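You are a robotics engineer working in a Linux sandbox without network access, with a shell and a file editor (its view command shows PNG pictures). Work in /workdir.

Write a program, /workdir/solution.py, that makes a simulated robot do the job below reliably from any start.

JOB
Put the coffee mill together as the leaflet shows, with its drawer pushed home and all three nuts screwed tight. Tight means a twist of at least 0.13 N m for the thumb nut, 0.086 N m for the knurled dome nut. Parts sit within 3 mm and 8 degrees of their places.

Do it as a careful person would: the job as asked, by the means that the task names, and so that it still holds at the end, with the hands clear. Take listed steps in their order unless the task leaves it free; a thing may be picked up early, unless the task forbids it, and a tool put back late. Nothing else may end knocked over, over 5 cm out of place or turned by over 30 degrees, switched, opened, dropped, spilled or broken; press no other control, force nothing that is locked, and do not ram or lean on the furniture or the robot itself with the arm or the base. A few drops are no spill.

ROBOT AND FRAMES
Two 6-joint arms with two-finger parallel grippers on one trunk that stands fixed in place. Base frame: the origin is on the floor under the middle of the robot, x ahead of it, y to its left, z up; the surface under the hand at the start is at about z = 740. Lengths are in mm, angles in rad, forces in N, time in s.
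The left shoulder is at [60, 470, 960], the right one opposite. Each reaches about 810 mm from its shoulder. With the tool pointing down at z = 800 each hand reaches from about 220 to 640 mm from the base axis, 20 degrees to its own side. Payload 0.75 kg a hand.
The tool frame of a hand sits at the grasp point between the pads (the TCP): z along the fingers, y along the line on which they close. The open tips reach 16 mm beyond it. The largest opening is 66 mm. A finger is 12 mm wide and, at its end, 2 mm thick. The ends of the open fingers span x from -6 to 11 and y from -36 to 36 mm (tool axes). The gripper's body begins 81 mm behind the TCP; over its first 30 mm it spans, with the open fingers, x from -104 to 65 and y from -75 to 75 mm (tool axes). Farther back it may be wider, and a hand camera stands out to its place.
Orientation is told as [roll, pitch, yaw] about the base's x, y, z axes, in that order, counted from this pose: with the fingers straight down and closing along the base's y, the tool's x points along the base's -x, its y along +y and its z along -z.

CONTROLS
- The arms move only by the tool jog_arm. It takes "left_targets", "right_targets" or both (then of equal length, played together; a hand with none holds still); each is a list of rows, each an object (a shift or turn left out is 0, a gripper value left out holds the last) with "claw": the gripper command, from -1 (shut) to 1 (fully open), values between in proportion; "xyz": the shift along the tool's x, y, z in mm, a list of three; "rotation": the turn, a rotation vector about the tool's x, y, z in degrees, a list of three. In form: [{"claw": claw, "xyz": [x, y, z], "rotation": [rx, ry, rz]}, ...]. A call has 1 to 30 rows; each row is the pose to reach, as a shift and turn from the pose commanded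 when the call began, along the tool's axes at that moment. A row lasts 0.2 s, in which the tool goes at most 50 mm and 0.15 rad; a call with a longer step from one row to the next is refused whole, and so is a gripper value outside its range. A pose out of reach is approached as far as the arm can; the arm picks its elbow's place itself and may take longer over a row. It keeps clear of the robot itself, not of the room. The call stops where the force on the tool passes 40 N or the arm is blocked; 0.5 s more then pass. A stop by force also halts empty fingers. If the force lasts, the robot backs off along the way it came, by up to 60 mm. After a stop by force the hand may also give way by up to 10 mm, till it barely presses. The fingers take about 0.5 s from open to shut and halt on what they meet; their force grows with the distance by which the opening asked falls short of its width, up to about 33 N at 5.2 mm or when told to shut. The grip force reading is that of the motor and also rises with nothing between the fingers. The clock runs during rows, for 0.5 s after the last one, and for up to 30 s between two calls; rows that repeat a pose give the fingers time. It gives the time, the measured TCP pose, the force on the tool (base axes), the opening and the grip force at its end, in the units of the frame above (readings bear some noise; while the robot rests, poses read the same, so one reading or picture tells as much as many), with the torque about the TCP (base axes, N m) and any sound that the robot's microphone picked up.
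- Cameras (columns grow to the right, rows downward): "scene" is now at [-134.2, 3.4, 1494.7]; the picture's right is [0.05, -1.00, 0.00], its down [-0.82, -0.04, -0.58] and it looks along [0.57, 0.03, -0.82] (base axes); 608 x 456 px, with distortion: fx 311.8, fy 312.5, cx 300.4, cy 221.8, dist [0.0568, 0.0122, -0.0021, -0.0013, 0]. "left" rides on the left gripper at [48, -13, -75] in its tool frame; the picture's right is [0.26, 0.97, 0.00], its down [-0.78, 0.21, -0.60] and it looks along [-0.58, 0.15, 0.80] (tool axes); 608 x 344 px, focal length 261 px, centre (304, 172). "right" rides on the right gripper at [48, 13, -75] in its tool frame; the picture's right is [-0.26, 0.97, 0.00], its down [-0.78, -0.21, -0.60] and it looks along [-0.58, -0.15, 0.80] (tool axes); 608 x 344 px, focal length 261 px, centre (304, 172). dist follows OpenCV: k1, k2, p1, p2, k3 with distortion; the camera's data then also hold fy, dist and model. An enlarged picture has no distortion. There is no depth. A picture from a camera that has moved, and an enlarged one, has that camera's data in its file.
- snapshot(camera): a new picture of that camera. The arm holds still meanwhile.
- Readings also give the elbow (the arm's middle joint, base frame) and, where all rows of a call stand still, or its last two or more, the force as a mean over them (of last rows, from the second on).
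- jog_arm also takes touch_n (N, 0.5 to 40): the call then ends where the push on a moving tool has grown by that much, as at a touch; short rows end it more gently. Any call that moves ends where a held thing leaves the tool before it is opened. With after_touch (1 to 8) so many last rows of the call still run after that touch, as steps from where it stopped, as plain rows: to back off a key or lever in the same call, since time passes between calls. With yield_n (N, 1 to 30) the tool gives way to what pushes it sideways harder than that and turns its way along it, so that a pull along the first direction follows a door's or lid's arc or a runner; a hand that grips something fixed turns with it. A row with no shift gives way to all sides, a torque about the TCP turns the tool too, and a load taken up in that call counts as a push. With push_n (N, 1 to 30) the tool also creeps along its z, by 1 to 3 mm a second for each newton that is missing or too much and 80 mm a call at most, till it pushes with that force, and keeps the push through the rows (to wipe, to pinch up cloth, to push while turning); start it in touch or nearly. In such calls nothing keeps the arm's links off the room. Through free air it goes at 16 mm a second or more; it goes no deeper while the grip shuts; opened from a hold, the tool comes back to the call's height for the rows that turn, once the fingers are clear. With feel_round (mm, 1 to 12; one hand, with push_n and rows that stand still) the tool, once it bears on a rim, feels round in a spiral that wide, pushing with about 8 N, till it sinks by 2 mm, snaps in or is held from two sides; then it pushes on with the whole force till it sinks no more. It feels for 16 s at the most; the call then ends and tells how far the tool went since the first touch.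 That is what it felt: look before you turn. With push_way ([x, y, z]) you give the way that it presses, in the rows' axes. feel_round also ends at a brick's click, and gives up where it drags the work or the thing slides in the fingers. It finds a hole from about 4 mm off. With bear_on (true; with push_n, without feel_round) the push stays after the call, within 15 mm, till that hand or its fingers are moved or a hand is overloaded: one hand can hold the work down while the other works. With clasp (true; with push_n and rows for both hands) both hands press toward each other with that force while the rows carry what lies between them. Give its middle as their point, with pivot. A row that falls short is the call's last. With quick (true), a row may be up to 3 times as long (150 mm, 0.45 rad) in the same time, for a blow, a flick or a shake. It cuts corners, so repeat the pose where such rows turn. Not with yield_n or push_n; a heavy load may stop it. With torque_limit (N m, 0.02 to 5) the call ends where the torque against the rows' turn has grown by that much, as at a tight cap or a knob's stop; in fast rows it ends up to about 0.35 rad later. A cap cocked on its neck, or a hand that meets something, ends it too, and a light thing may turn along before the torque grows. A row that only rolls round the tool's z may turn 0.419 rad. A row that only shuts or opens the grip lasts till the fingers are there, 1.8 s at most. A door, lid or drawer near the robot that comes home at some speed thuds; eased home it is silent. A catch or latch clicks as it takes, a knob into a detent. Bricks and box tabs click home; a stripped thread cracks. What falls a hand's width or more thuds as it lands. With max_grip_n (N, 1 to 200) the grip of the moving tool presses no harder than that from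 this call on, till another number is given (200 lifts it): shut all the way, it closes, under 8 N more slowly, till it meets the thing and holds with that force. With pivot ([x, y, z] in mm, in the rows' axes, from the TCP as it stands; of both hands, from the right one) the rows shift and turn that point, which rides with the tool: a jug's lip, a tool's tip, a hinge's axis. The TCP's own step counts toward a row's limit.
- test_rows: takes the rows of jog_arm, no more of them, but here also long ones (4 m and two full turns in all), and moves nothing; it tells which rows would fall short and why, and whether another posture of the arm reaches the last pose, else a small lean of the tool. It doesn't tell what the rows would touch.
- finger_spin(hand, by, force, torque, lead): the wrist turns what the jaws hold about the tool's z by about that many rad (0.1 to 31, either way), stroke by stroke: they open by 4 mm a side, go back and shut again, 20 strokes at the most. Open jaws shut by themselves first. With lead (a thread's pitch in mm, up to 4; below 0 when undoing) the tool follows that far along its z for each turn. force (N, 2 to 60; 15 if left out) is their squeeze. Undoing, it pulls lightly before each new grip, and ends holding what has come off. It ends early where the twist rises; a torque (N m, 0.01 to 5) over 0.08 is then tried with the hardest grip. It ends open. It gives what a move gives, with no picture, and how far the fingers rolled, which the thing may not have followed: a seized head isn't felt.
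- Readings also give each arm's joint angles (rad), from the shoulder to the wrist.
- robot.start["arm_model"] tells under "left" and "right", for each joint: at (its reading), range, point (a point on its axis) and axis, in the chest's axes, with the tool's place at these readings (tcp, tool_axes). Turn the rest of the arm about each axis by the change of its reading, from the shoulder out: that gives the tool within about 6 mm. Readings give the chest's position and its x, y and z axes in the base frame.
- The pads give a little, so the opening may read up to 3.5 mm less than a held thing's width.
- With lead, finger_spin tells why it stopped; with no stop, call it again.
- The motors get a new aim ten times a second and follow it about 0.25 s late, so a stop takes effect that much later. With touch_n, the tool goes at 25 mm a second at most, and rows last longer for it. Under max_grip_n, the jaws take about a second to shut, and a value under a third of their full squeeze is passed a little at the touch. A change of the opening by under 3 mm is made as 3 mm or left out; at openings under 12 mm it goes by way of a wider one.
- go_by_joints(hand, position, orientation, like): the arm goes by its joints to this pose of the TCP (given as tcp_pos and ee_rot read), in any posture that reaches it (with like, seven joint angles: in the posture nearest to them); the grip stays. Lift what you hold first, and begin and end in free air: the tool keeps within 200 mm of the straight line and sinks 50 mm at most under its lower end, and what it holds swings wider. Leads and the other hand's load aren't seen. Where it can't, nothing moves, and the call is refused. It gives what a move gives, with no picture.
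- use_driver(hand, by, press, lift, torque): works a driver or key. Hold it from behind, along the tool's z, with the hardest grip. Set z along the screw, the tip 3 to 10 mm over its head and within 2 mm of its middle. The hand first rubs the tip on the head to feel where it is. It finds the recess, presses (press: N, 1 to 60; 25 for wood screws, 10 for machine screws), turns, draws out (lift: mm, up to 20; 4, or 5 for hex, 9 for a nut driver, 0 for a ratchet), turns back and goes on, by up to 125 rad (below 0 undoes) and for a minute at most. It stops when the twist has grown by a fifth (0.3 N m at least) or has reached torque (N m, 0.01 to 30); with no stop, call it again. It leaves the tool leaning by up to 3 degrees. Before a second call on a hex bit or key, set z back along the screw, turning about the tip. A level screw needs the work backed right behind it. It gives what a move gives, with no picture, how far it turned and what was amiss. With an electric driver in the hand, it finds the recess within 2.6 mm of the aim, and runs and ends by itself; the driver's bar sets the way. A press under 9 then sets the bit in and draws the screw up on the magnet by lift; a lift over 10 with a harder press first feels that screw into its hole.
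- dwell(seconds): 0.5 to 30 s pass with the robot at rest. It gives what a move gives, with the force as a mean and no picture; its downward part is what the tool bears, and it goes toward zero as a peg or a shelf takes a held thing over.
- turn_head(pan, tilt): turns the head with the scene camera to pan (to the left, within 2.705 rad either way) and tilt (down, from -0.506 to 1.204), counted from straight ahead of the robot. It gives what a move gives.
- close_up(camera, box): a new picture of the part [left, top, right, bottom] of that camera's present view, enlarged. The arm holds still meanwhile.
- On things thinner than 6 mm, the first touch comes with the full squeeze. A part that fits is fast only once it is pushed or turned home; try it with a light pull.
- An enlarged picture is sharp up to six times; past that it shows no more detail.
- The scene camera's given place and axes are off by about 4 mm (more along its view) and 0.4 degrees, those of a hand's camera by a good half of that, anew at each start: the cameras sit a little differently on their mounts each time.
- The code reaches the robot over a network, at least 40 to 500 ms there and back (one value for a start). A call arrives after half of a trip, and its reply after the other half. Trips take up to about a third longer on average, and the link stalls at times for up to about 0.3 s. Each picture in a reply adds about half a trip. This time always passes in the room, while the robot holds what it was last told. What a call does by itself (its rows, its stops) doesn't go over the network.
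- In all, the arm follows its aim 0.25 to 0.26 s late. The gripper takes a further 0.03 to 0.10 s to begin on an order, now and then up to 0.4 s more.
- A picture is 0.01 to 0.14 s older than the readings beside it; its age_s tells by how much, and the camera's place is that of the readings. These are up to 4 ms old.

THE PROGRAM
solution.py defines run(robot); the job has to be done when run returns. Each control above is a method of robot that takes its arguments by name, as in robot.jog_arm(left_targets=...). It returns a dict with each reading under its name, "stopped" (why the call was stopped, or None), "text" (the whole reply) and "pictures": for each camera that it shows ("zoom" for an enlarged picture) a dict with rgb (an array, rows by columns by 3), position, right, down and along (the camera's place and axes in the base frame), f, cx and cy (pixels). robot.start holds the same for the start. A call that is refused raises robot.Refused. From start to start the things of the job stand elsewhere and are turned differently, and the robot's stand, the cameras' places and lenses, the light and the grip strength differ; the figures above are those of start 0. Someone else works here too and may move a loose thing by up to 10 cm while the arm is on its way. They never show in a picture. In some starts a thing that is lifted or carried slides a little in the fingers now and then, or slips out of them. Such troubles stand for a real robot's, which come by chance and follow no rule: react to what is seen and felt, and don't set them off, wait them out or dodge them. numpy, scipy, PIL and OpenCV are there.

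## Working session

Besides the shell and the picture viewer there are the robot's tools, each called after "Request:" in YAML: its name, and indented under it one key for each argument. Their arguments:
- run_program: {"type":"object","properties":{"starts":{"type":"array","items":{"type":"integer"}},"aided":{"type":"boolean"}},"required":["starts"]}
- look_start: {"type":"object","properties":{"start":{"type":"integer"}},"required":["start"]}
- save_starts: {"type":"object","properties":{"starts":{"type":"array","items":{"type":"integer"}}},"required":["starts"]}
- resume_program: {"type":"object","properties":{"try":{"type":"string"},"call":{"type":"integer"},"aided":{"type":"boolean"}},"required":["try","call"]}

Start 0 reads:
time_s: 0.0
left_tcp_pos: [266.2, 115.0, 1074.9]
left_ee_rot: [0.019, 0.01, -0.003]
left_wrist_force: [0.0, 1.2, -0.6]
left_ft_torque: [-0.02, -0.01, -0.02]
left_gripper_width: 65.9
left_grip_force: 0.1
left_joint angles: [1.045, 0.195, 0.0, 1.269, 0.0, 1.698, 1.04]
left_elbow: [119.1, 369.0, 1243.1]
right_tcp_pos: [327.0, -133.3, 1043.7]
right_ee_rot: [-0.016, 0.014, 0.005]
right_wrist_force: [-0.5, -1.0, 0.1]
right_ft_torque: [-0.03, 0.0, -0.01]
right_gripper_width: 65.9
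right_grip_force: 0.2
right_joint angles: [0.901, 0.258, 0.0, 1.283, 0.002, 1.623, 0.895]
right_elbow: [143.0, -365.2, 1235.2]
chest position: [-0.0, -0.0, 959.9]
chest axes: [[1.0, 0.0, 0.0], [0.0, 1.0, 0.0], [0.0, 0.0, 1.0]]
head pan, tilt: [0.047, 0.958]
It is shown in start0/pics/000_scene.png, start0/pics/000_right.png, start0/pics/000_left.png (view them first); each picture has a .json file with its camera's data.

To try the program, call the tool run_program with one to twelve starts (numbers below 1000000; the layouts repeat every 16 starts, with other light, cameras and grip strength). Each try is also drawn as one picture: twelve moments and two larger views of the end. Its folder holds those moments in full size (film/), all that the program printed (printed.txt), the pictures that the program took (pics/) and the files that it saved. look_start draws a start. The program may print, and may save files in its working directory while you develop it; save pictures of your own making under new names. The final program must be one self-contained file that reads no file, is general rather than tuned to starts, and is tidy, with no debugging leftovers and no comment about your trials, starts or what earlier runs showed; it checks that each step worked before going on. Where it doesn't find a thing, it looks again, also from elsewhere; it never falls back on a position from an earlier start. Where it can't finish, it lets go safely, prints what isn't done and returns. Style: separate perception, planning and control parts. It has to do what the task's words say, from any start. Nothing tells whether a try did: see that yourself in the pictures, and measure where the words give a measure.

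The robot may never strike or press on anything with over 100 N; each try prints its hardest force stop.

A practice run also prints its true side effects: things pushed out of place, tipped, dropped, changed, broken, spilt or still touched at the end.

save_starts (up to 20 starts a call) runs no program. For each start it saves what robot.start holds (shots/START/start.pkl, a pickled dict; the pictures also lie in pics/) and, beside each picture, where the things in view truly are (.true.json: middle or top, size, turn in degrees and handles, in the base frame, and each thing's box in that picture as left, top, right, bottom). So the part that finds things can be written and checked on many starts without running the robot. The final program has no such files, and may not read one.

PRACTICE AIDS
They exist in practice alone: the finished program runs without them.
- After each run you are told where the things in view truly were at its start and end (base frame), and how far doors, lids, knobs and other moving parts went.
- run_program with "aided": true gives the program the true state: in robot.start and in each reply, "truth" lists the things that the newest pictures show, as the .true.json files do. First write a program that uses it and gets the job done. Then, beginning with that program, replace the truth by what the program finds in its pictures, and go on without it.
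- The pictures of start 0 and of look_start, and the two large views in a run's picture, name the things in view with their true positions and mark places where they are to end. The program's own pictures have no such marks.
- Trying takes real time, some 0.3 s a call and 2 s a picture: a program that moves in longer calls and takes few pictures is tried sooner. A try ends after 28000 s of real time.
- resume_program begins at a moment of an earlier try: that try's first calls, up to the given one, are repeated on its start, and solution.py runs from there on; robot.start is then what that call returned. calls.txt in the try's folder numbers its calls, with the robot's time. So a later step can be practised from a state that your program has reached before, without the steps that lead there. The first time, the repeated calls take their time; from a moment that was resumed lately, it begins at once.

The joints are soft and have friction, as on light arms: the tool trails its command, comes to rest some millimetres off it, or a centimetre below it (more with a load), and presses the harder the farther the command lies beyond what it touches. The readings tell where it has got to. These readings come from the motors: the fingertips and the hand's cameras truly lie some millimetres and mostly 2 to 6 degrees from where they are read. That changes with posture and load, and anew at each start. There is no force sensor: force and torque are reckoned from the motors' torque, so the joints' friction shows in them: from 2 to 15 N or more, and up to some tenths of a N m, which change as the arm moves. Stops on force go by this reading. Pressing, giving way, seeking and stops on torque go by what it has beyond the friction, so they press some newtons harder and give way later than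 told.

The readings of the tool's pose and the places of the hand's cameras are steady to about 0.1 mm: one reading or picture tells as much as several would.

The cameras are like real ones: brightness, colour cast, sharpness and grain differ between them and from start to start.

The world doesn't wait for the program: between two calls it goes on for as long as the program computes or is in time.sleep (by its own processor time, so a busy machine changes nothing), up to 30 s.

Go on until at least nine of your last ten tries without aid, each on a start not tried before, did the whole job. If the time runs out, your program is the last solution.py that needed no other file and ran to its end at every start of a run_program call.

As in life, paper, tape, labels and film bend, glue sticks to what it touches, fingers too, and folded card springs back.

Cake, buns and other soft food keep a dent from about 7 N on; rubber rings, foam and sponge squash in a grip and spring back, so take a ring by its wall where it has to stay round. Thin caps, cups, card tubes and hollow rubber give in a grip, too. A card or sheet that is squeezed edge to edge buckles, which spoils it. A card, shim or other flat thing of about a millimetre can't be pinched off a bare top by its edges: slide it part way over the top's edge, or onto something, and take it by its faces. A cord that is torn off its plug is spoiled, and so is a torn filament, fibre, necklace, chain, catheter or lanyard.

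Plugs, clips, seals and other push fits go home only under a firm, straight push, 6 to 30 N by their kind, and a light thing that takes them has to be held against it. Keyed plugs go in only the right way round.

```bash
cd /workdir && ls -laR . | head -100 && nproc && free -g && python3 --version
```

```text
.:
total 16
drwxr-xr-x  4 agent agent 4096 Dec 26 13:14 .
drwxr-xr-x 22 root  root  4096 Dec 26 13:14 ..
drwxr-xr-x  2 agent agent 4096 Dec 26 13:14 pics
drwxr-xr-x  3 agent agent 4096 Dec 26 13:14 start0

./pics:
total 8
drwxr-xr-x 2 agent agent 4096 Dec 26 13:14 .
drwxr-xr-x 4 agent agent 4096 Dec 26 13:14 ..

./start0:
total 12
drwxr-xr-x 3 agent agent 4096 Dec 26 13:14 .
drwxr-xr-x 4 agent agent 4096 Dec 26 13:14 ..
drwxr-xr-x 2 agent agent 4096 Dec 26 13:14 pics

./start0/pics:
total 968
drwxr-xr-x 2 agent agent   4096 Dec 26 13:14 .
drwxr-xr-x 3 agent agent   4096 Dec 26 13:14 ..
-rw-r--r-- 1 agent agent    195 Jan  1  1970 000_left.json
-rw-r--r-- 1 agent agent 250602 Jan  1  1970 000_left.png
-rw-r--r-- 1 agent agent    198 Jan  1  1970 000_right.json
-rw-r--r-- 1 agent agent 276519 Jan  1  1970 000_right.png
-rw-r--r-- 1 agent agent    273 Jan  1  1970 000_scene.json
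-rw-r--r-- 1 agent agent 436552 Jan  1  1970 000_scene.png
2
               total        used        free      shared  buff/cache   available
Mem:               3           0           3           0           0           3
Swap:              0           0           0
Python 3.13.15
```

View /workdir/start0/pics/000_scene.png

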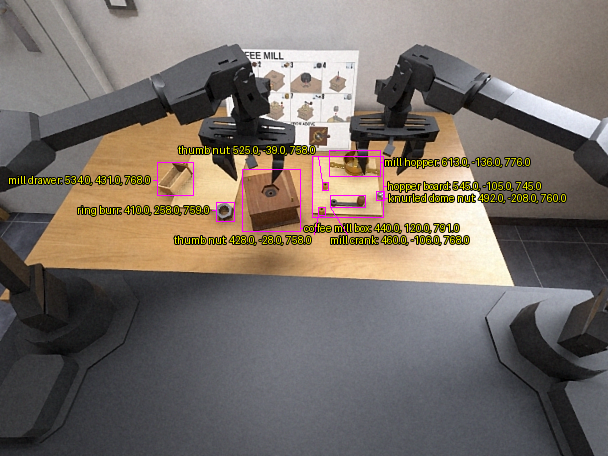

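View /workdir/start0/pics/000_right.png

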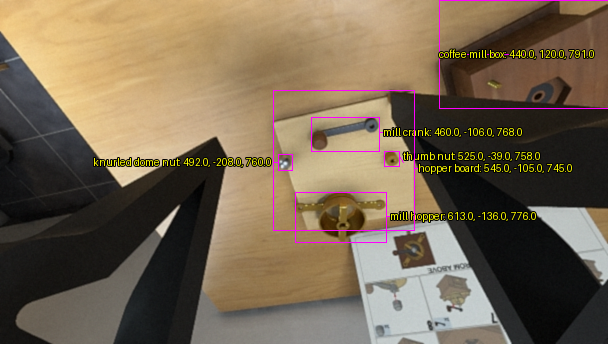

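View /workdir/start0/pics/000_left.png

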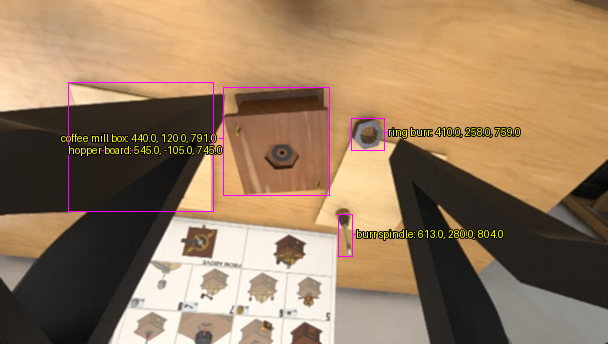

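Request:
save_starts:
  starts: [0,1,2,3,4,5,6,7,8,9,10,11,12,13,14,15]

```text
shots/0: start.pkl, pics/000_scene.true.json, pics/000_right.true.json, pics/000_left.true.json
shots/1: start.pkl, pics/000_scene.true.json, pics/000_right.true.json, pics/000_left.true.json
shots/2: start.pkl, pics/000_scene.true.json, pics/000_right.true.json, pics/000_left.true.json
shots/3: start.pkl, pics/000_scene.true.json, pics/000_right.true.json, pics/000_left.true.json
shots/4: start.pkl, pics/000_scene.true.json, pics/000_right.true.json, pics/000_left.true.json
shots/5: start.pkl, pics/000_scene.true.json, pics/000_right.true.json, pics/000_left.true.json
shots/6: start.pkl, pics/000_scene.true.json, pics/000_right.true.json, pics/000_left.true.json
shots/7: start.pkl, pics/000_scene.true.json, pics/000_right.true.json, pics/000_left.true.json
shots/8: start.pkl, pics/000_scene.true.json, pics/000_right.true.json, pics/000_left.true.json
shots/9: start.pkl, pics/000_scene.true.json, pics/000_right.true.json, pics/000_left.true.json
shots/10: start.pkl, pics/000_scene.true.json, pics/000_right.true.json, pics/000_left.true.json
shots/11: start.pkl, pics/000_scene.true.json, pics/000_right.true.json, pics/000_left.true.json
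shots/12: start.pkl, pics/000_scene.true.json, pics/000_right.true.json, pics/000_left.true.json
shots/13: start.pkl, pics/000_scene.true.json, pics/000_right.true.json, pics/000_left.true.json
shots/14: start.pkl, pics/000_scene.true.json, pics/000_right.true.json, pics/000_left.true.json
shots/15: start.pkl, pics/000_scene.true.json, pics/000_right.true.json, pics/000_left.true.json
```

```bash
cd /workdir && cat start0/pics/*.json; pip list 2>/dev/null
```

```text
{"position": [219.1, 100.7, 1150.1], "right": [-0.252, 0.9675, 0.0216], "down": [0.7825, 0.1907, 0.5928], "along": [0.5694, 0.1662, -0.8051], "f": 261.2, "cx": 304.0, "cy": 172.0, "age_s": 0.044}{"position": [281.8, -120.5, 1118.7], "right": [0.2516, 0.9676, -0.0181], "down": [0.7844, -0.193, 0.5895], "along": [0.5669, -0.1624, -0.8076], "f": 261.2, "cx": 304.0, "cy": 172.0, "age_s": 0.026}{"position": [-134.2, 3.4, 1494.7], "right": [0.0468, -0.9989, 0.0], "down": [-0.8171, -0.0383, -0.5752], "along": [0.5746, 0.0269, -0.818], "f": 311.8, "cx": 300.4, "cy": 221.8, "fy": 312.5, "dist": [0.0568, 0.0122, -0.0021, -0.0013, 0], "model": "radial", "age_s": 0.034}
```

```bash
cd /workdir && cat shots/0/pics/000_scene.true.json; echo; cat shots/0/pics/000_left.true.json; echo; python3 -c "
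import pickle,pprint
d=pickle.load(open('shots/0/start.pkl','rb'))
for k,v in d.items():
    if k=='pictures':
        for c,p in v.items(): print(c,{a:(b if a!='rgb' else b.shape) for a,b in p.items()})
    else: print(k, ':', pprint.pformat(v,width=200))
import cv2,scipy,numpy,PIL
print(cv2.__version__,scipy.__version__,numpy.__version__,PIL.__version__)
"; python3 -c "import matplotlib" ; python3 -c "import numba"; which gcc cc
```

```text
{"time_s": 0.0, "things": [{"name": "coffee mill box", "centre": [440.0, 120.0, 791.0], "size": [140.0, 140.0, 103.0], "yaw": -164.0, "tilt": 0, "foot_top_z": [740.0, 843.0], "box": [242, 169, 300, 231]}, {"name": "mill drawer", "centre": [534.0, 431.0, 768.0], "size": [58.0, 114.0, 39.0], "yaw": 68.0, "tilt": 12, "foot_top_z": [740.0, 797.0], "box": [157, 162, 193, 195]}, {"name": "ring burr", "centre": [410.0, 258.0, 759.0], "size": [44.0, 51.0, 24.0], "yaw": 86.0, "tilt": 18, "foot_top_z": [740.0, 778.0], "box": [216, 202, 234, 221]}, {"name": "burr spindle", "centre": [613.0, 280.0, 804.0], "size": [26.0, 25.0, 108.0], "yaw": -93.0, "tilt": 0, "foot_top_z": [750.0, 857.0]}, {"name": "mill hopper", "centre": [613.0, -136.0, 776.0], "size": [169.0, 85.0, 52.0], "yaw": 80.0, "tilt": 0, "foot_top_z": [750.0, 802.0], "box": [329, 150, 380, 176]}, {"name": "mill crank", "centre": [460.0, -106.0, 768.0], "size": [101.0, 23.0, 36.0], "yaw": -90.0, "tilt": 0, "foot_top_z": [750.0, 786.0], "box": [330, 195, 365, 207]}, {"name": "thumb nut", "centre": [428.0, -28.0, 758.0], "size": [20.0, 20.0, 16.0], "yaw": -35.0, "tilt": 0, "foot_top_z": [750.0, 766.0], "box": [318, 207, 325, 215]}, {"name": "thumb nut", "centre": [525.0, -39.0, 758.0], "size": [20.0, 20.0, 16.0], "yaw": -108.0, "tilt": 0, "foot_top_z": [750.0, 766.0], "box": [322, 182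, 328, 190]}, {"name": "knurled dome nut", "centre": [492.0, -208.0, 760.0], "size": [22.0, 22.0, 21.0], "yaw": 148.0, "tilt": 0, "foot_top_z": [750.0, 771.0], "box": [376, 191, 384, 200]}, {"name": "hopper board", "centre": [545.0, -105.0, 745.0], "size": [210.0, 240.0, 10.0], "yaw": -90.0, "tilt": 0, "foot_top_z": [740.0, 750.0], "box": [312, 156, 383, 217]}]}
{"time_s": 0.0, "things": [{"name": "coffee mill box", "centre": [440.0, 120.0, 791.0], "size": [140.0, 140.0, 103.0], "yaw": -164.0, "tilt": 0, "foot_top_z": [740.0, 843.0], "box": [223, 87, 329, 195]}, {"name": "mill drawer", "centre": [534.0, 431.0, 768.0], "size": [58.0, 114.0, 39.0], "yaw": 68.0, "tilt": 12, "foot_top_z": [740.0, 797.0]}, {"name": "ring burr", "centre": [410.0, 258.0, 759.0], "size": [44.0, 51.0, 24.0], "yaw": 86.0, "tilt": 18, "foot_top_z": [740.0, 778.0], "box": [351, 118, 384, 150]}, {"name": "burr spindle", "centre": [613.0, 280.0, 804.0], "size": [26.0, 25.0, 108.0], "yaw": -93.0, "tilt": 0, "foot_top_z": [750.0, 857.0], "box": [338, 214, 352, 256]}, {"name": "mill hopper", "centre": [613.0, -136.0, 776.0], "size": [169.0, 85.0, 52.0], "yaw": 80.0, "tilt": 0, "foot_top_z": [750.0, 802.0]}, {"name": "mill crank", "centre": [460.0, -106.0, 768.0], "size": [101.0, 23.0, 36.0], "yaw": -90.0, "tilt": 0, "foot_top_z": [750.0, 786.0]}, {"name": "thumb nut", "centre": [428.0, -28.0, 758.0], "size": [20.0, 20.0, 16.0], "yaw": -35.0, "tilt": 0, "foot_top_z": [750.0, 766.0]}, {"name": "thumb nut", "centre": [525.0, -39.0, 758.0], "size": [20.0, 20.0, 16.0], "yaw": -108.0, "tilt": 0, "foot_top_z": [750.0, 766.0]}, {"name": "knurled dome nut", "centre": [492.0, -208.0, 760.0], "size": [22.0, 22.0, 21.0], "yaw": 148.0, "tilt": 0, "foot_top_z": [750.0, 771.0]}, {"name": "hopper board", "centre": [545.0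, -105.0, 745.0], "size": [210.0, 240.0, 10.0], "yaw": -90.0, "tilt": 0, "foot_top_z": [740.0, 750.0], "box": [68, 82, 213, 211]}]}
stopped : None
text : ('time_s: 0.0\n'
 'left_tcp_pos: [266.2, 115.0, 1074.9]\n'
 'left_ee_rot: [0.019, 0.01, -0.003]\n'
 'left_wrist_force: [0.0, 1.2, -0.6]\n'
 'left_ft_torque: [-0.02, -0.01, -0.02]\n'
 'left_gripper_width: 65.9\n'
 'left_grip_force: 0.1\n'
 'left_joint angles: [1.045, 0.195, 0.0, 1.269, 0.0, 1.698, 1.04]\n'
 'left_elbow: [119.1, 369.0, 1243.1]\n'
 'right_tcp_pos: [327.0, -133.3, 1043.7]\n'
 'right_ee_rot: [-0.016, 0.014, 0.005]\n'
 'right_wrist_force: [-0.5, -1.0, 0.1]\n'
 'right_ft_torque: [-0.03, 0.0, -0.01]\n'
 'right_gripper_width: 65.9\n'
 'right_grip_force: 0.2\n'
 'right_joint angles: [0.901, 0.258, 0.0, 1.283, 0.002, 1.623, 0.895]\n'
 'right_elbow: [143.0, -365.2, 1235.2]\n'
 'chest position: [-0.0, -0.0, 959.9]\n'
 'chest axes: [[1.0, 0.0, 0.0], [0.0, 1.0, 0.0], [0.0, 0.0, 1.0]]\n'
 'head pan, tilt: [0.047, 0.958]')
time_s : 0.0
left_tcp_pos : [266.2, 115.0, 1074.9]
left_ee_rot : [0.019, 0.01, -0.003]
left_wrist_force : [0.0, 1.2, -0.6]
left_ft_torque : [-0.02, -0.01, -0.02]
left_gripper_width : 65.9
left_grip_force : 0.1
left_joint angles : [1.045, 0.195, 0.0, 1.269, 0.0, 1.698, 1.04]
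left_elbow : [119.1, 369.0, 1243.1]
right_tcp_pos : [327.0, -133.3, 1043.7]
right_ee_rot : [-0.016, 0.014, 0.005]
right_wrist_force : [-0.5, -1.0, 0.1]
right_ft_torque : [-0.03, 0.0, -0.01]
right_gripper_width : 65.9
right_grip_force : 0.2
right_joint angles : [0.901, 0.258, 0.0, 1.283, 0.002, 1.623, 0.895]
right_elbow : [143.0, -365.2, 1235.2]
chest position : [-0.0, -0.0, 959.9]
chest axes : [[1.0, 0.0, 0.0], [0.0, 1.0, 0.0], [0.0, 0.0, 1.0]]
head pan, tilt : [0.047, 0.958]
scene {'position': array([-134.2,    3.4, 1494.7]), 'right': array([ 0.0468, -0.9989,  0.    ]), 'down': array([-0.8171, -0.0383, -0.5752]), 'along': array([ 0.5746,  0.0269, -0.818 ]), 'f': 311.8, 'cx': 300.4, 'cy': 221.8, 'fy': 312.5, 'dist': array([ 0.0568,  0.0122, -0.0021, -0.0013,  0.    ]), 'model': 'radial', 'age_s': 0.034, 'rgb': (456, 608, 3)}
right {'position': array([ 281.8, -120.5, 1118.7]), 'right': array([ 0.2516,  0.9676, -0.0181]), 'down': array([ 0.7844, -0.193 ,  0.5895]), 'along': array([ 0.5669, -0.1624, -0.8076]), 'f': 261.2, 'cx': 304.0, 'cy': 172.0, 'age_s': 0.026, 'rgb': (344, 608, 3)}
left {'position': array([ 219.1,  100.7, 1150.1]), 'right': array([-0.252 ,  0.9675,  0.0216]), 'down': array([0.7825, 0.1907, 0.5928]), 'along': array([ 0.5694,  0.1662, -0.8051]), 'f': 261.2, 'cx': 304.0, 'cy': 172.0, 'age_s': 0.044, 'rgb': (344, 608, 3)}
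arm_model : {'left': {'at': [1.0451, 0.19513, 0.0, 1.26955, 0.00017, 1.6989, 1.04074],
          'axis': [[0.0, 0.0, -1.0], [0.865, 0.5018, 0.0], [0.0, 0.0, 0.0], [0.865, 0.5018, 0.0], [-0.499, 0.8601, -0.106], [0.865, 0.5018, -0.0002], [0.0111, -0.0189, 0.9998]],
          'point': [[60.0, 470.0, -48.0], [60.0, 470.0, 0.0], [60.0, 470.0, 0.0], [118.5, 369.2, 282.8], [218.3, 197.1, 304.0], [268.2, 111.1, 314.5], [267.0, 113.1, 209.8]],
          'range': [[-3.05433, 3.05433], [-1.81514, 1.22173], [0.0, 0.0], [0.03491, 3.10669], [-3.05433, 3.05433], [-1.8326, 2.19911], [-3.05433, 3.05433]],
          'slides': [False, False, False, False, False, False, False],
          'tcp': [266.1, 114.9, 114.9],
          'tool_axes': [[-0.9999, 0.0036, 0.0104], [0.0038, 0.9998, 0.0188], [-0.0103, 0.0189, -0.9998]]},
 'right': {'at': [0.90007, 0.25813, 0.0, 1.28299, 0.00105, 1.62228, 0.89466],
           'axis': [[0.0, 0.0, 1.0], [-0.7834, 0.6215, 0.0], [0.0, 0.0, 0.0], [-0.7834, 0.6215, 0.0], [0.6212, 0.7831, 0.0296], [-0.7834, 0.6215, 0.001], [-0.0145, -0.0166, -0.9998]],
           'point': [[60.0, -470.0, -48.1], [60.0, -470.0, 0.0], [60.0, -470.0, 0.0], [143.4, -364.9, 274.9], [267.6, -208.3, 280.8], [329.8, -130.0, 283.7], [328.2, -131.7, 179.0]],
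           'range': [[-3.05433, 3.05433], [-1.81514, 1.22173], [0.0, 0.0], [0.03491, 3.10669], [-3.05433, 3.05433], [-1.8326, 2.19911], [-3.05433, 3.05433]],
           'slides': [False, False, False, False, False, False, False],
           'tcp': [326.9, -133.3, 84.0],
           'tool_axes': [[-0.9999, -0.0047, 0.0137], [-0.0049, 0.9999, -0.0165], [-0.0137, -0.0166, -0.9998]]}}
4.12.0 1.16.1 2.3.5 12.3.0Traceback (most recent call last):
  File "<string>", line 1, in <module>
    import matplotlib
ModuleNotFoundError: No module named 'matplotlib'
Traceback (most recent call last):
  File "<string>", line 1, in <module>
    import numba
ModuleNotFoundError: No module named 'numba'
which: no gcc in (/usr/local/sbin:/usr/local/bin:/usr/sbin:/usr/bin:/sbin:/bin)
which: no cc in (/usr/local/sbin:/usr/local/bin:/usr/sbin:/usr/bin:/sbin:/bin)
```

Request:
look_start:
  start: 1

```text
time_s: 0.0
left_tcp_pos: [335.0, 113.5, 1032.3]
left_ee_rot: [0.018, 0.014, -0.002]
left_wrist_force: [-0.5, -0.5, -0.7]
left_ft_torque: [-0.05, -0.02, -0.04]
left_gripper_width: 66.0
left_grip_force: 0.1
left_joint angles: [0.913, 0.337, 0.0, 1.208, 0.002, 1.621, 0.911]
left_elbow: [155.0, 347.0, 1223.8]
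right_tcp_pos: [307.7, -174.8, 1119.7]
right_ee_rot: [-0.016, 0.011, 0.002]
right_wrist_force: [0.5, 0.3, -0.3]
right_ft_torque: [0.01, 0.03, -0.01]
right_gripper_width: 66.0
right_grip_force: 0.1
right_joint angles: [0.873, 0.127, 0.0, 1.21, 0.0, 1.824, 0.869]
right_elbow: [123.1, -396.0, 1250.0]
chest position: [-0.2, 0.1, 960.0]
chest axes: [[1.0, 0.0, 0.0], [0.0, 1.0, 0.0], [0.0, 0.0, 1.0]]
head pan, tilt: [0.12, 0.7]
pictures: runs/002_start1/pics/000_scene.png, runs/002_start1/pics/000_right.png, runs/002_start1/pics/000_left.png
```

```bash
cd /workdir && python3 -c "
import json,glob
for s in range(16):
    T={}
    for c in ['scene','left','right']:
        d=json.load(open(f'shots/{s}/pics/000_{c}.true.json'))
    print('--',s)
    for t in d['things']:
        print('  ',t['name'],t['centre'],t['size'],t['yaw'],t['tilt'],t['foot_top_z'], {k:v for k,v in t.items() if k not in ('name','centre','size','yaw','tilt','foot_top_z','box')})
" | head -200
python3 -c "
from PIL import Image
W=Image.new('RGB',(608*3,456*3))
for s in range(9):
    W.paste(Image.open(f'/workdir/shots/{s}/pics/000_scene.png'),((s%3)*608,(s//3)*456))
W.save('/workdir/pics/m1.png')
W=Image.new('RGB',(608*3,456*3))
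for s in range(7):
    W.paste(Image.open(f'/workdir/shots/{s+9}/pics/000_scene.png'),((s%3)*608,(s//3)*456))
W.save('/workdir/pics/m2.png')
"
```

```text
-- 0
   coffee mill box [440.0, 120.0, 791.0] [140.0, 140.0, 103.0] -164.0 0 [740.0, 843.0] {}
   mill drawer [534.0, 431.0, 768.0] [58.0, 114.0, 39.0] 68.0 12 [740.0, 797.0] {}
   ring burr [410.0, 258.0, 759.0] [44.0, 51.0, 24.0] 86.0 18 [740.0, 778.0] {}
   burr spindle [613.0, 280.0, 804.0] [26.0, 25.0, 108.0] -93.0 0 [750.0, 857.0] {}
   mill hopper [613.0, -136.0, 776.0] [169.0, 85.0, 52.0] 80.0 0 [750.0, 802.0] {}
   mill crank [460.0, -106.0, 768.0] [101.0, 23.0, 36.0] -90.0 0 [750.0, 786.0] {}
   thumb nut [428.0, -28.0, 758.0] [20.0, 20.0, 16.0] -35.0 0 [750.0, 766.0] {}
   thumb nut [525.0, -39.0, 758.0] [20.0, 20.0, 16.0] -108.0 0 [750.0, 766.0] {}
   knurled dome nut [492.0, -208.0, 760.0] [22.0, 22.0, 21.0] 148.0 0 [750.0, 771.0] {}
   hopper board [545.0, -105.0, 745.0] [210.0, 240.0, 10.0] -90.0 0 [740.0, 750.0] {}
-- 1
   coffee mill box [585.0, 14.0, 791.0] [140.0, 140.0, 103.0] 80.0 0 [740.0, 843.0] {}
   mill drawer [500.0, 296.0, 769.0] [58.0, 114.0, 39.0] 143.0 0 [750.0, 789.0] {}
   ring burr [492.0, 176.0, 762.0] [44.0, 51.0, 24.0] -5.0 0 [750.0, 774.0] {}
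   burr spindle [667.0, 184.0, 804.0] [26.0, 25.0, 108.0] -90.0 0 [750.0, 857.0] {}
   mill hopper [655.0, -205.0, 776.0] [169.0, 85.0, 52.0] -90.0 0 [750.0, 802.0] {}
   mill crank [423.0, -264.0, 758.0] [101.0, 23.0, 36.0] 24.0 0 [740.0, 776.0] {}
   thumb nut [553.0, -165.0, 758.0] [20.0, 20.0, 16.0] -104.0 0 [750.0, 766.0] {}
   thumb nut [494.0, -156.0, 758.0] [20.0, 20.0, 16.0] 69.0 0 [750.0, 766.0] {}
   knurled dome nut [576.0, -355.0, 750.0] [22.0, 22.0, 21.0] -166.0 0 [740.0, 761.0] {}
   burr board [597.0, 229.0, 752.0] [190.0, 240.0, 24.0] -90.0 0 [740.0, 764.0] {}
-- 2
   coffee mill box [460.0, 105.0, 791.0] [140.0, 140.0, 103.0] 0.0 0 [740.0, 843.0] {}
   mill drawer [437.0, 384.0, 769.0] [58.0, 114.0, 39.0] 115.0 0 [750.0, 789.0] {}
   ring burr [507.0, 274.0, 762.0] [44.0, 51.0, 24.0] 12.0 0 [750.0, 774.0] {}
   burr spindle [614.0, 284.0, 804.0] [26.0, 25.0, 108.0] -94.0 0 [750.0, 857.0] {}
   mill hopper [605.0, -105.0, 776.0] [169.0, 85.0, 52.0] -90.0 0 [750.0, 802.0] {}
   mill crank [383.0, -143.0, 758.0] [101.0, 23.0, 36.0] 39.0 0 [740.0, 776.0] {}
   thumb nut [468.0, -72.0, 758.0] [20.0, 20.0, 16.0] 45.0 0 [750.0, 766.0] {}
   thumb nut [520.0, -105.0, 758.0] [20.0, 20.0, 16.0] 90.0 0 [750.0, 766.0] {}
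   knurled dome nut [436.0, -226.0, 750.0] [22.0, 22.0, 21.0] 101.0 0 [740.0, 761.0] {}
   hopper board [545.0, -105.0, 745.0] [210.0, 240.0, 10.0] -90.0 0 [740.0, 750.0] {}
   burr board [548.0, 334.0, 752.0] [190.0, 240.0, 24.0] -94.0 0 [740.0, 764.0] {}
-- 3
   coffee mill box [525.0, 71.0, 791.0] [140.0, 140.0, 103.0] -107.0 0 [740.0, 843.0] {}
   mill drawer [575.0, 379.0, 768.0] [58.0, 114.0, 39.0] -166.0 11 [736.0, 799.0] {}
   ring burr [483.0, 277.0, 762.0] [44.0, 51.0, 24.0] 82.0 0 [750.0, 774.0] {}
   burr spindle [627.0, 228.0, 804.0] [26.0, 25.0, 108.0] -91.0 0 [750.0, 857.0] {}
   mill hopper [605.0, -155.0, 776.0] [169.0, 85.0, 52.0] -90.0 0 [750.0, 802.0] {}
   mill crank [451.0, -287.0, 764.0] [101.0, 23.0, 36.0] 133.0 9 [739.0, 789.0] {}
   thumb nut [567.0, -283.0, 748.0] [20.0, 20.0, 16.0] -24.0 0 [740.0, 756.0] {}
   thumb nut [492.0, -134.0, 758.0] [20.0, 20.0, 16.0] 150.0 0 [750.0, 766.0] {}
   knurled dome nut [473.0, -180.0, 760.0] [22.0, 22.0, 21.0] 147.0 0 [750.0, 771.0] {}
   hopper board [545.0, -155.0, 745.0] [210.0, 240.0, 10.0] -90.0 0 [740.0, 750.0] {}
-- 4
   coffee mill box [525.0, 17.0, 791.0] [140.0, 140.0, 103.0] -79.0 0 [740.0, 843.0] {}
   mill drawer [474.0, 335.0, 767.0] [58.0, 114.0, 39.0] -109.0 11 [739.0, 794.0] {}
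   ring burr [447.0, 147.0, 762.0] [44.0, 51.0, 24.0] 16.0 0 [750.0, 774.0] {}
   burr spindle [620.0, 181.0, 804.0] [26.0, 25.0, 108.0] -89.0 0 [750.0, 857.0] {}
   mill hopper [621.0, -198.0, 776.0] [169.0, 85.0, 52.0] -89.0 0 [750.0, 802.0] {}
   mill crank [433.0, -246.0, 768.0] [101.0, 23.0, 36.0] -46.0 0 [750.0, 786.0] {}
   thumb nut [442.0, -136.0, 758.0] [20.0, 20.0, 16.0] -4.0 0 [750.0, 766.0] {}
   thumb nut [533.0, -209.0, 758.0] [20.0, 20.0, 16.0] -153.0 0 [750.0, 766.0] {}
   knurled dome nut [445.0, -335.0, 750.0] [22.0, 22.0, 21.0] -177.0 0 [740.0, 761.0] {}
   burr board [549.0, 224.0, 752.0] [190.0, 240.0, 24.0] -89.0 0 [740.0, 764.0] {}
   hopper board [561.0, -199.0, 745.0] [210.0, 240.0, 10.0] -89.0 0 [740.0, 750.0] {}
-- 5
   coffee mill box [487.0, 61.0, 791.0] [140.0, 140.0, 103.0] -94.0 0 [740.0, 843.0] {}
   mill drawer [477.0, 384.0, 767.0] [58.0, 114.0, 39.0] -156.0 10 [737.0, 798.0] {}
   ring burr [460.0, 189.0, 762.0] [44.0, 51.0, 24.0] 163.0 0 [750.0, 774.0] {}
   burr spindle [615.0, 230.0, 804.0] [26.0, 25.0, 108.0] -90.0 0 [750.0, 857.0] {}
   mill hopper [622.0, -267.0, 775.0] [169.0, 85.0, 52.0] 92.0 7 [740.0, 811.0] {}
   mill crank [501.0, -297.0, 758.0] [101.0, 23.0, 36.0] 144.0 0 [740.0, 776.0] {}
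   thumb nut [443.0, -150.0, 758.0] [20.0, 20.0, 16.0] 40.0 0 [750.0, 766.0] {}
   thumb nut [522.0, -66.0, 758.0] [20.0, 20.0, 16.0] -99.0 0 [750.0, 766.0] {}
   knurled dome nut [369.0, -194.0, 750.0] [22.0, 22.0, 21.0] -111.0 0 [740.0, 761.0] {}
   hopper board [545.0, -155.0, 745.0] [210.0, 240.0, 10.0] -90.0 0 [740.0, 750.0] {}
   burr board [545.0, 275.0, 752.0] [190.0, 240.0, 24.0] -90.0 0 [740.0, 764.0] {}
-- 6
   coffee mill box [520.0, 8.0, 791.0] [140.0, 140.0, 103.0] -92.0 0 [740.0, 843.0] {}
   mill drawer [459.0, 285.0, 769.0] [58.0, 114.0, 39.0] -27.0 0 [750.0, 789.0] {}
   ring burr [562.0, 181.0, 762.0] [44.0, 51.0, 24.0] 32.0 0 [750.0, 774.0] {}
   burr spindle [626.0, 194.0, 804.0] [26.0, 25.0, 108.0] -86.0 0 [750.0, 857.0] {}
   mill hopper [613.0, -192.0, 776.0] [169.0, 85.0, 52.0] 100.0 0 [750.0, 802.0] {}
   mill crank [472.0, -266.0, 768.0] [101.0, 23.0, 36.0] 86.0 0 [750.0, 786.0] {}
   thumb nut [521.0, -129.0, 758.0] [20.0, 20.0, 16.0] 50.0 0 [750.0, 766.0] {}
   thumb nut [476.0, -138.0, 758.0] [20.0, 20.0, 16.0] -129.0 0 [750.0, 766.0] {}
   knurled dome nut [401.0, -288.0, 750.0] [22.0, 22.0, 21.0] 174.0 0 [740.0, 761.0] {}
   hopper board [545.0, -205.0, 745.0] [210.0, 240.0, 10.0] -90.0 0 [740.0, 750.0] {}
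   burr board [554.0, 235.0, 752.0] [190.0, 240.0, 24.0] -86.0 0 [740.0, 764.0] {}
-- 7
   coffee mill box [496.0, 7.0, 791.0] [140.0, 140.0, 103.0] 20.0 0 [740.0, 843.0] {}
   mill drawer [445.0, 291.0, 769.0] [58.0, 114.0, 39.0] -58.0 0 [750.0, 789.0] {}
   ring burr [616.0, 273.0, 762.0] [44.0, 51.0, 24.0] -27.0 0 [750.0, 774.0] {}
   burr spindle [626.0, 179.0, 804.0] [26.0, 25.0, 108.0] -88.0 0 [750.0, 857.0] {}
   mill hopper [630.0, -248.0, 776.0] [169.0, 85.0, 52.0] -92.0 0 [750.0, 802.0] {}
   mill crank [480.0, -226.0, 768.0] [101.0, 23.0, 36.0] 20.0 0 [750.0, 786.0] {}
   thumb nut [536.0, -116.0, 758.0] [20.0, 20.0, 16.0] 176.0 0 [750.0, 766.0] {}
   thumb nut [471.0, -120.0, 758.0] [20.0, 20.0, 16.0] -70.0 0 [750.0, 766.0] {}
   knurled dome nut [459.0, -308.0, 760.0] [22.0, 22.0, 21.0] 31.0 0 [750.0, 771.0] {}
   hopper board [545.0, -205.0, 745.0] [210.0, 240.0, 10.0] -90.0 0 [740.0, 750.0] {}
   burr board [555.0, 221.0, 752.0] [190.0, 240.0, 24.0] -88.0 0 [740.0, 764.0] {}
-- 8
   coffee mill box [459.0, 16.0, 791.0] [140.0, 140.0, 103.0] -114.0 0 [740.0, 843.0] {}
   mill drawer [536.0, 329.0, 769.0] [58.0, 114.0, 39.0] -148.0 0 [750.0, 789.0] {}
   ring burr [570.0, 181.0, 762.0] [44.0, 51.0, 24.0] -36.0 0 [750.0, 774.0] {}
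   burr spindle [636.0, 201.0, 804.0] [26.0, 25.0, 108.0] -84.0 0 [750.0, 857.0] {}
   mill hopper [644.0, -262.0, 776.0] [169.0, 85.0, 52.0] 2.0 0 [750.0, 802.0] {}
   mill crank [408.0, -277.0, 765.0] [101.0, 23.0, 36.0] 59.0 13 [739.0, 790.0] {}
   thumb nut [475.0, -126.0, 758.0] [20.0, 20.0, 16.0] -129.0 0 [750.0, 766.0] {}
   thumb nut [521.0, -141.0, 758.0] [20.0, 20.0, 16.0] -173.0 0 [750.0, 766.0] {}
   knurled dome nut [496.0, -332.0, 750.0] [22.0, 22.0, 21.0] 156.0 0 [740.0, 761.0] {}
   hopper board [545.0, -205.0, 745.0] [210.0, 240.0, 10.0] -90.0 0 [740.0, 750.0] {}
-- 9
   coffee mill box [525.0, -40.0, 791.0] [140.0, 140.0, 103.0] 17.0 0 [740.0, 843.0] {}
   mill drawer [457.0, 220.0, 769.0] [58.0, 114.0, 39.0] 3.0 0 [750.0, 789.0] {}
   ring burr [574.0, 216.0, 762.0] [44.0, 51.0, 24.0] -49.0 0 [750.0, 774.0] {}
   burr spindle [625.0, 133.0, 804.0] [26.0, 25.0, 108.0] -86.0 0 [750.0, 857.0] {}
   mill hopper [605.0, -255.0, 776.0] [169.0, 85.0, 52.0] -90.0 0 [750.0, 802.0] {}
   mill crank [464.0, -284.0, 768.0] [101.0, 23.0, 36.0] -36.0 0 [750.0, 786.0] {}
   thumb nut [536.0, -186.0, 758.0] [20.0, 20.0, 16.0] -124.0 0 [750.0, 766.0] {}
   thumb nut [478.0, -168.0, 758.0] [20.0, 20.0, 16.0] 136.0 0 [750.0, 766.0] {}
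   knurled dome nut [379.0, -297.0, 750.0] [22.0, 22.0, 21.0] -12.0 0 [740.0, 761.0] {}
   hopper board [545.0, -255.0, 745.0] [210.0, 240.0, 10.0] -90.0 0 [740.0, 750.0] {}
   burr board [552.0, 173.0, 752.0] [190.0, 240.0, 24.0] -86.0 0 [740.0, 764.0] {}
-- 10
   coffee mill box [500.0, -48.0, 791.0] [140.0, 140.0, 103.0] -84.0 0 [740.0, 843.0] {}
   mill drawer [572.0, 105.0, 769.0] [58.0, 114.0, 39.0] -174.0 0 [750.0, 789.0] {}
   ring burr [431.0, 248.0, 759.0] [44.0, 51.0, 24.0] -111.0 17 [740.0, 778.0] {}
   burr spindle [629.0, 126.0, 804.0] [26.0, 25.0, 108.0] -88.0 0 [750.0, 857.0] {}
   mill hopper [635.0, -346.0, 776.0] [169.0, 85.0, 52.0] 139.0 0 [750.0, 802.0] {}
   mill crank [440.0, -290.0, 768.0] [101.0, 23.0, 36.0] 94.0 0 [750.0, 786.0] {}
   thumb nut [520.0, -195.0, 758.0] [20.0, 20.0, 16.0] 90.0 0 [750.0, 766.0] {}
   thumb nut [520.0, -255.0, 758.0] [20.0, 20.0, 16.0] 90.0 0 [750.0, 766.0] {}
   knurled dome nut [460.0, -373.0, 750.0] [22.0, 22.0, 21.0] 100.0 0 [740.0, 761.0] {}
   burr board [558.0, 168.0, 752.0] [190.0, 240.0, 24.0] -88.0 0 [740.0, 764.0] {}
   hopper board [545.0, -255.0, 745.0] [210.0, 240.0, 10.0] -90.0 0 [740.0, 750.0] {}
-- 11
   coffee mill box [566.0, 5.0, 791.0] [140.0, 140.0, 103.0] 82.0 0 [740.0, 843.0] {}
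   mill drawer [432.0, 261.0, 769.0] [58.0, 114.0, 39.0] -48.0 12 [737.0, 800.0] {}
   ring burr [567.0, 301.0, 760.0] [44.0, 51.0, 24.0] -86.0 21 [740.0, 780.0] {}
   burr spindle [626.0, 151.0, 804.0] [26.0, 25.0, 108.0] -91.0 0 [750.0, 857.0] {}
   mill hopper [605.0, -205.0, 776.0] [169.0, 85.0, 52.0] -90.0 0 [750.0, 802.0] {}
   mill crank [408.0, -300.0, 765.0] [101.0, 23.0, 36.0] 55.0 12 [739.0, 791.0] {}
   thumb nut [534.0, -148.0, 758.0] [20.0, 20.0, 16.0] 108.0 0 [750.0, 766.0] {}
   thumb nut [600.0, -331.0, 748.0] [20.0, 20.0, 16.0] 16.0 0 [740.0, 756.0] {}
   knurled dome nut [546.0, -337.0, 750.0] [22.0, 22.0, 21.0] 88.0 0 [740.0, 761.0] {}
   hopper board [545.0, -205.0, 745.0] [210.0, 240.0, 10.0] -90.0 0 [740.0, 750.0] {}
   burr board [557.0, 198.0, 752.0] [190.0, 240.0, 24.0] -91.0 0 [740.0, 764.0] {}
-- 12
   coffee mill box [493.0, -76.0, 791.0] [140.0, 140.0, 103.0] -106.0 0 [740.0, 843.0] {}
   mill drawer [521.0, 239.0, 769.0] [58.0, 114.0, 39.0] 70.0 12 [739.0, 798.0] {}
   ring burr [630.0, 224.0, 762.0] [44.0, 51.0, 24.0] 157.0 0 [750.0, 774.0] {}
   burr spindle [641.0, 94.0, 804.0] [26.0, 25.0, 108.0] -90.0 0 [750.0, 857.0] {}
   mill hopper [620.0, -355.0, 776.0] [169.0, 85.0, 52.0] 3.0 0 [750.0, 802.0] {}
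   mill crank [460.0, -306.0, 768.0] [101.0, 23.0, 36.0] -90.0 0 [750.0, 786.0] {}
   thumb nut [480.0, -231.0, 758.0] [20.0, 20.0, 16.0] -88.0 0 [750.0, 766.0] {}
   thumb nut [527.0, -236.0, 758.0] [20.0, 20.0, 16.0] 117.0 0 [750.0, 766.0] {}
   knurled dome nut [377.0, -333.0, 750.0] [22.0, 22.0, 21.0] 105.0 0 [740.0, 761.0] {}
   burr board [571.0, 138.0, 752.0] [190.0, 240.0, 24.0] -90.0 0 [740.0, 764.0] {}
   hopper board [545.0, -305.0, 745.0] [210.0, 240.0, 10.0] -90.0 0 [740.0, 750.0] {}
-- 13
   coffee mill box [439.0, 14.0, 791.0] [140.0, 140.0, 103.0] -64.0 0 [740.0, 843.0] {}
   mill drawer [590.0, 280.0, 769.0] [58.0, 114.0, 39.0] 63.0 0 [750.0, 789.0] {}
   ring burr [446.0, 158.0, 762.0] [44.0, 51.0, 24.0] 74.0 0 [750.0, 774.0] {}
   burr spindle [615.0, 180.0, 804.0] [26.0, 25.0, 108.0] -90.0 0 [750.0, 857.0] {}
   mill hopper [605.0, -205.0, 776.0] [169.0, 85.0, 52.0] -90.0 0 [750.0, 802.0] {}
   mill crank [390.0, -278.0, 764.0] [101.0, 23.0, 36.0] -1.0 7 [740.0, 788.0] {}
   thumb nut [460.0, -139.0, 758.0] [20.0, 20.0, 16.0] -5.0 0 [750.0, 766.0] {}
   thumb nut [520.0, -205.0, 758.0] [20.0, 20.0, 16.0] 90.0 0 [750.0, 766.0] {}
   knurled dome nut [475.0, -255.0, 760.0] [22.0, 22.0, 21.0] 70.0 0 [750.0, 771.0] {}
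   burr board [545.0, 225.0, 752.0] [190.0, 240.0, 24.0] -90.0 0 [740.0, 764.0] {}
   hopper board [545.0, -205.0, 745.0] [210.0, 240.0, 10.0] -90.0 0 [740.0, 750.0] {}
-- 14
   coffee mill box [480.0, 1.0, 791.0] [140.0, 140.0, 103.0] 100.0 0 [740.0, 843.0] {}
   mill drawer [493.0, 314.0, 769.0] [58.0, 114.0, 39.0] -112.0 13 [738.0, 800.0] {}
   ring burr [623.0, 293.0, 762.0] [44.0, 51.0, 24.0] 159.0 0 [750.0, 774.0] {}
   burr spindle [620.0, 186.0, 804.0] [26.0, 25.0, 108.0] -82.0 0 [750.0, 857.0] {}
   mill hopper [605.0, -205.0, 776.0] [169.0, 85.0, 52.0] -90.0 0 [750.0, 802.0] {}
   mill crank [561.0, -326.0, 758.0] [101.0, 23.0, 36.0] 179.0 0 [740.0, 776.0] {}
   thumb nut [432.0, -131.0, 758.0] [20.0, 20.0, 16.0] 68.0 0 [750.0, 766.0] {}
   thumb nut [512.0, -189.0, 758.0] [20.0, 20.0, 16.0] 23.0 0 [750.0, 766.0] {}
   knurled dome nut [414.0, -312.0, 750.0] [22.0, 22.0, 21.0] -75.0 0 [740.0, 761.0] {}
   burr board [544.0, 221.0, 752.0] [190.0, 240.0, 24.0] -82.0 0 [740.0, 764.0] {}
   hopper board [545.0, -205.0, 745.0] [210.0, 240.0, 10.0] -90.0 0 [740.0, 750.0] {}
-- 15
   coffee mill box [521.0, -46.0, 791.0] [140.0, 140.0, 103.0] -81.0 0 [740.0, 843.0] {}
   mill drawer [498.0, 248.0, 769.0] [58.0, 114.0, 39.0] 162.0 0 [750.0, 789.0] {}
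   ring burr [405.0, 142.0, 758.0] [44.0, 51.0, 24.0] 163.0 15 [739.0, 776.0] {}
   burr spindle [611.0, 117.0, 804.0] [26.0, 25.0, 108.0] -95.0 0 [750.0, 857.0] {}
   mill hopper [605.0, -255.0, 776.0] [169.0, 85.0, 52.0] -90.0 0 [750.0, 802.0] {}
   mill crank [460.0, -256.0, 768.0] [101.0, 23.0, 36.0] -90.0 0 [750.0, 786.0] {}
   thumb nut [525.0, -167.0, 758.0] [20.0, 20.0, 16.0] 162.0 0 [750.0, 766.0] {}
   thumb nut [533.0, -216.0, 758.0] [20.0, 20.0, 16.0] 41.0 0 [750.0, 766.0] {}
   knurled dome nut [485.0, -381.0, 750.0] [22.0, 22.0, 21.0] 93.0 0 [740.0, 761.0] {}
   hopper board [545.0, -255.0, 745.0] [210.0, 240.0, 10.0] -90.0 0 [740.0, 750.0] {}
   burr board [545.0, 168.0, 752.0] [190.0, 240.0, 24.0] -95.0 0 [740.0, 764.0] {}
```

View /workdir/pics/m1.png

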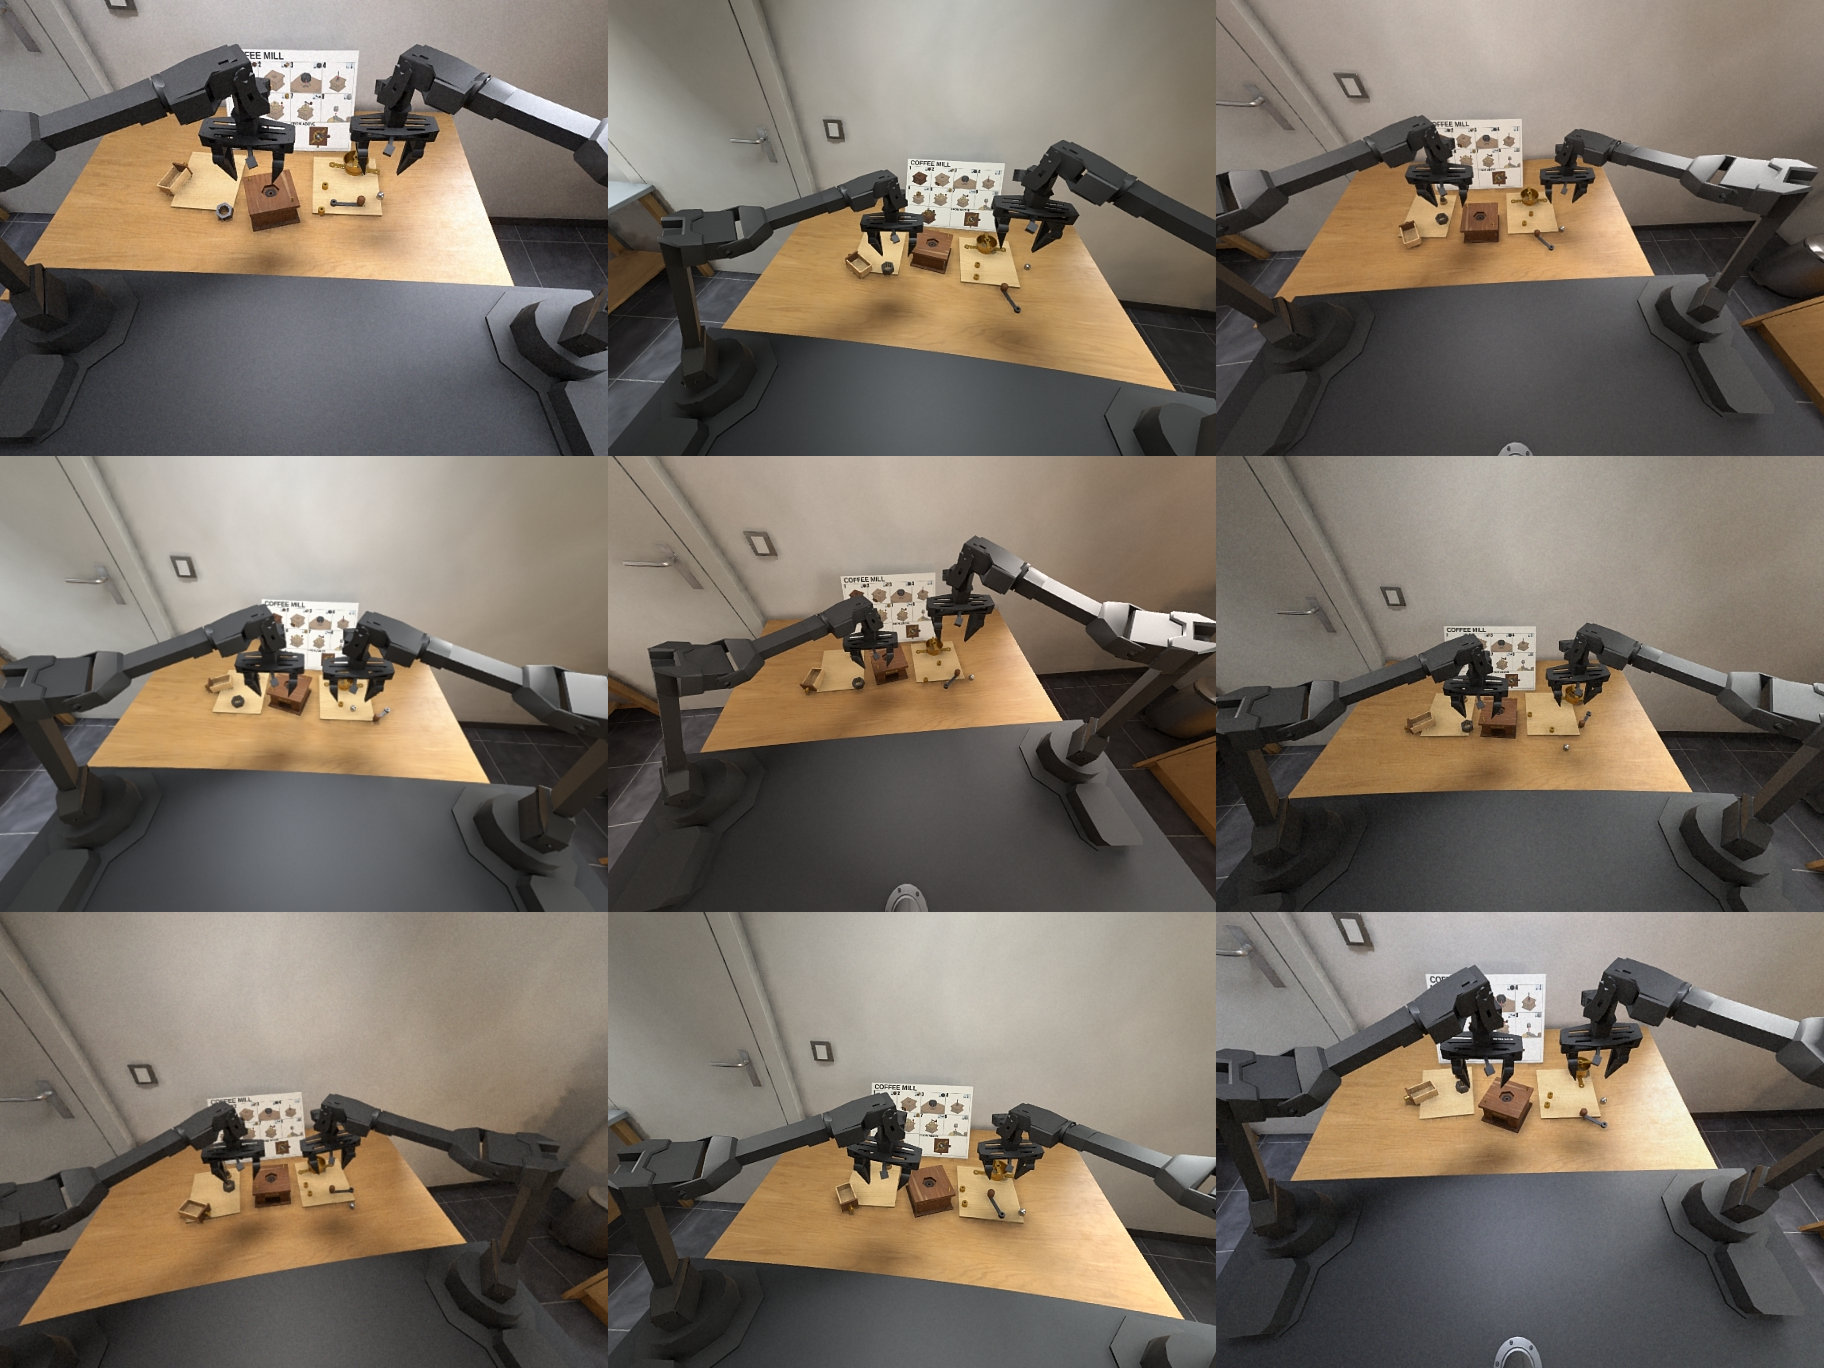

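```bash
cd /workdir && cat > solution.py <<'EOF'
import numpy as np, os, time
from scipy.spatial.transform import Rotation as Rot
from PIL import Image
R0=np.diag([-1.,1,-1])
def rot_of(e): return Rot.from_euler('xyz',e).as_matrix()@R0
def rpy_of(R): return Rot.from_matrix(R@R0).as_euler('xyz')
def proj(pic,P):
    d=np.asarray(P,float)-pic['position']; z=d@pic['along']
    x=d@pic['right']/z; y=d@pic['down']/z
    if 'dist' in pic:
        k1,k2,p1,p2,k3=pic['dist']; r=x*x+y*y; g=1+k1*r+k2*r*r+k3*r**3
        x,y=x*g+2*p1*x*y+p2*(r+2*x*x), y*g+p1*(r+2*y*y)+2*p2*x*y
    return np.array([pic['cx']+pic['f']*x,pic['cy']+pic.get('fy',pic['f'])*y])
def run(robot):
    print(os.getcwd(), os.listdir('.'), os.path.exists('/workdir/start0'))
    print([a for a in dir(robot) if not a.startswith('_')])
    print(robot.start.keys())
    print(robot.start.get('truth'))
    r=robot.go_by_joints(hand='left',position=[300,400,1050],orientation=[0,0,0]); print(r['text'])
    r=robot.go_by_joints(hand='right',position=[300,-400,1050],orientation=[0,0,0]); print(r['text'])
    r=robot.snapshot(camera='scene'); print(r['text']); print(r.keys())
    pic=r['pictures']['scene']
    r=robot.close_up(camera='scene',box=[215,40,375,160]); print(r['text'])
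    print({k:(v if k!='rgb' else v.shape) for k,v in r['pictures']['zoom'].items()})
    for b in ([220,50,300,110],[285,50,365,110],[220,90,300,150],[285,90,365,150]):
        robot.close_up(camera='scene',box=b)
    for P in ([440,120,791],[534,431,768],[410,258,759],[613,280,804],[613,-136,776],[460,-106,768]):
        c=proj(pic,P); robot.close_up(camera='scene',box=[int(c[0]-48),int(c[1]-36),int(c[0]+48),int(c[1]+36)])
    r=robot.jog_arm(left_targets=[{'xyz':[0,0,10]}]); print(r['text'], r['pictures'].keys())
EOF
```

```text
(no output)
```

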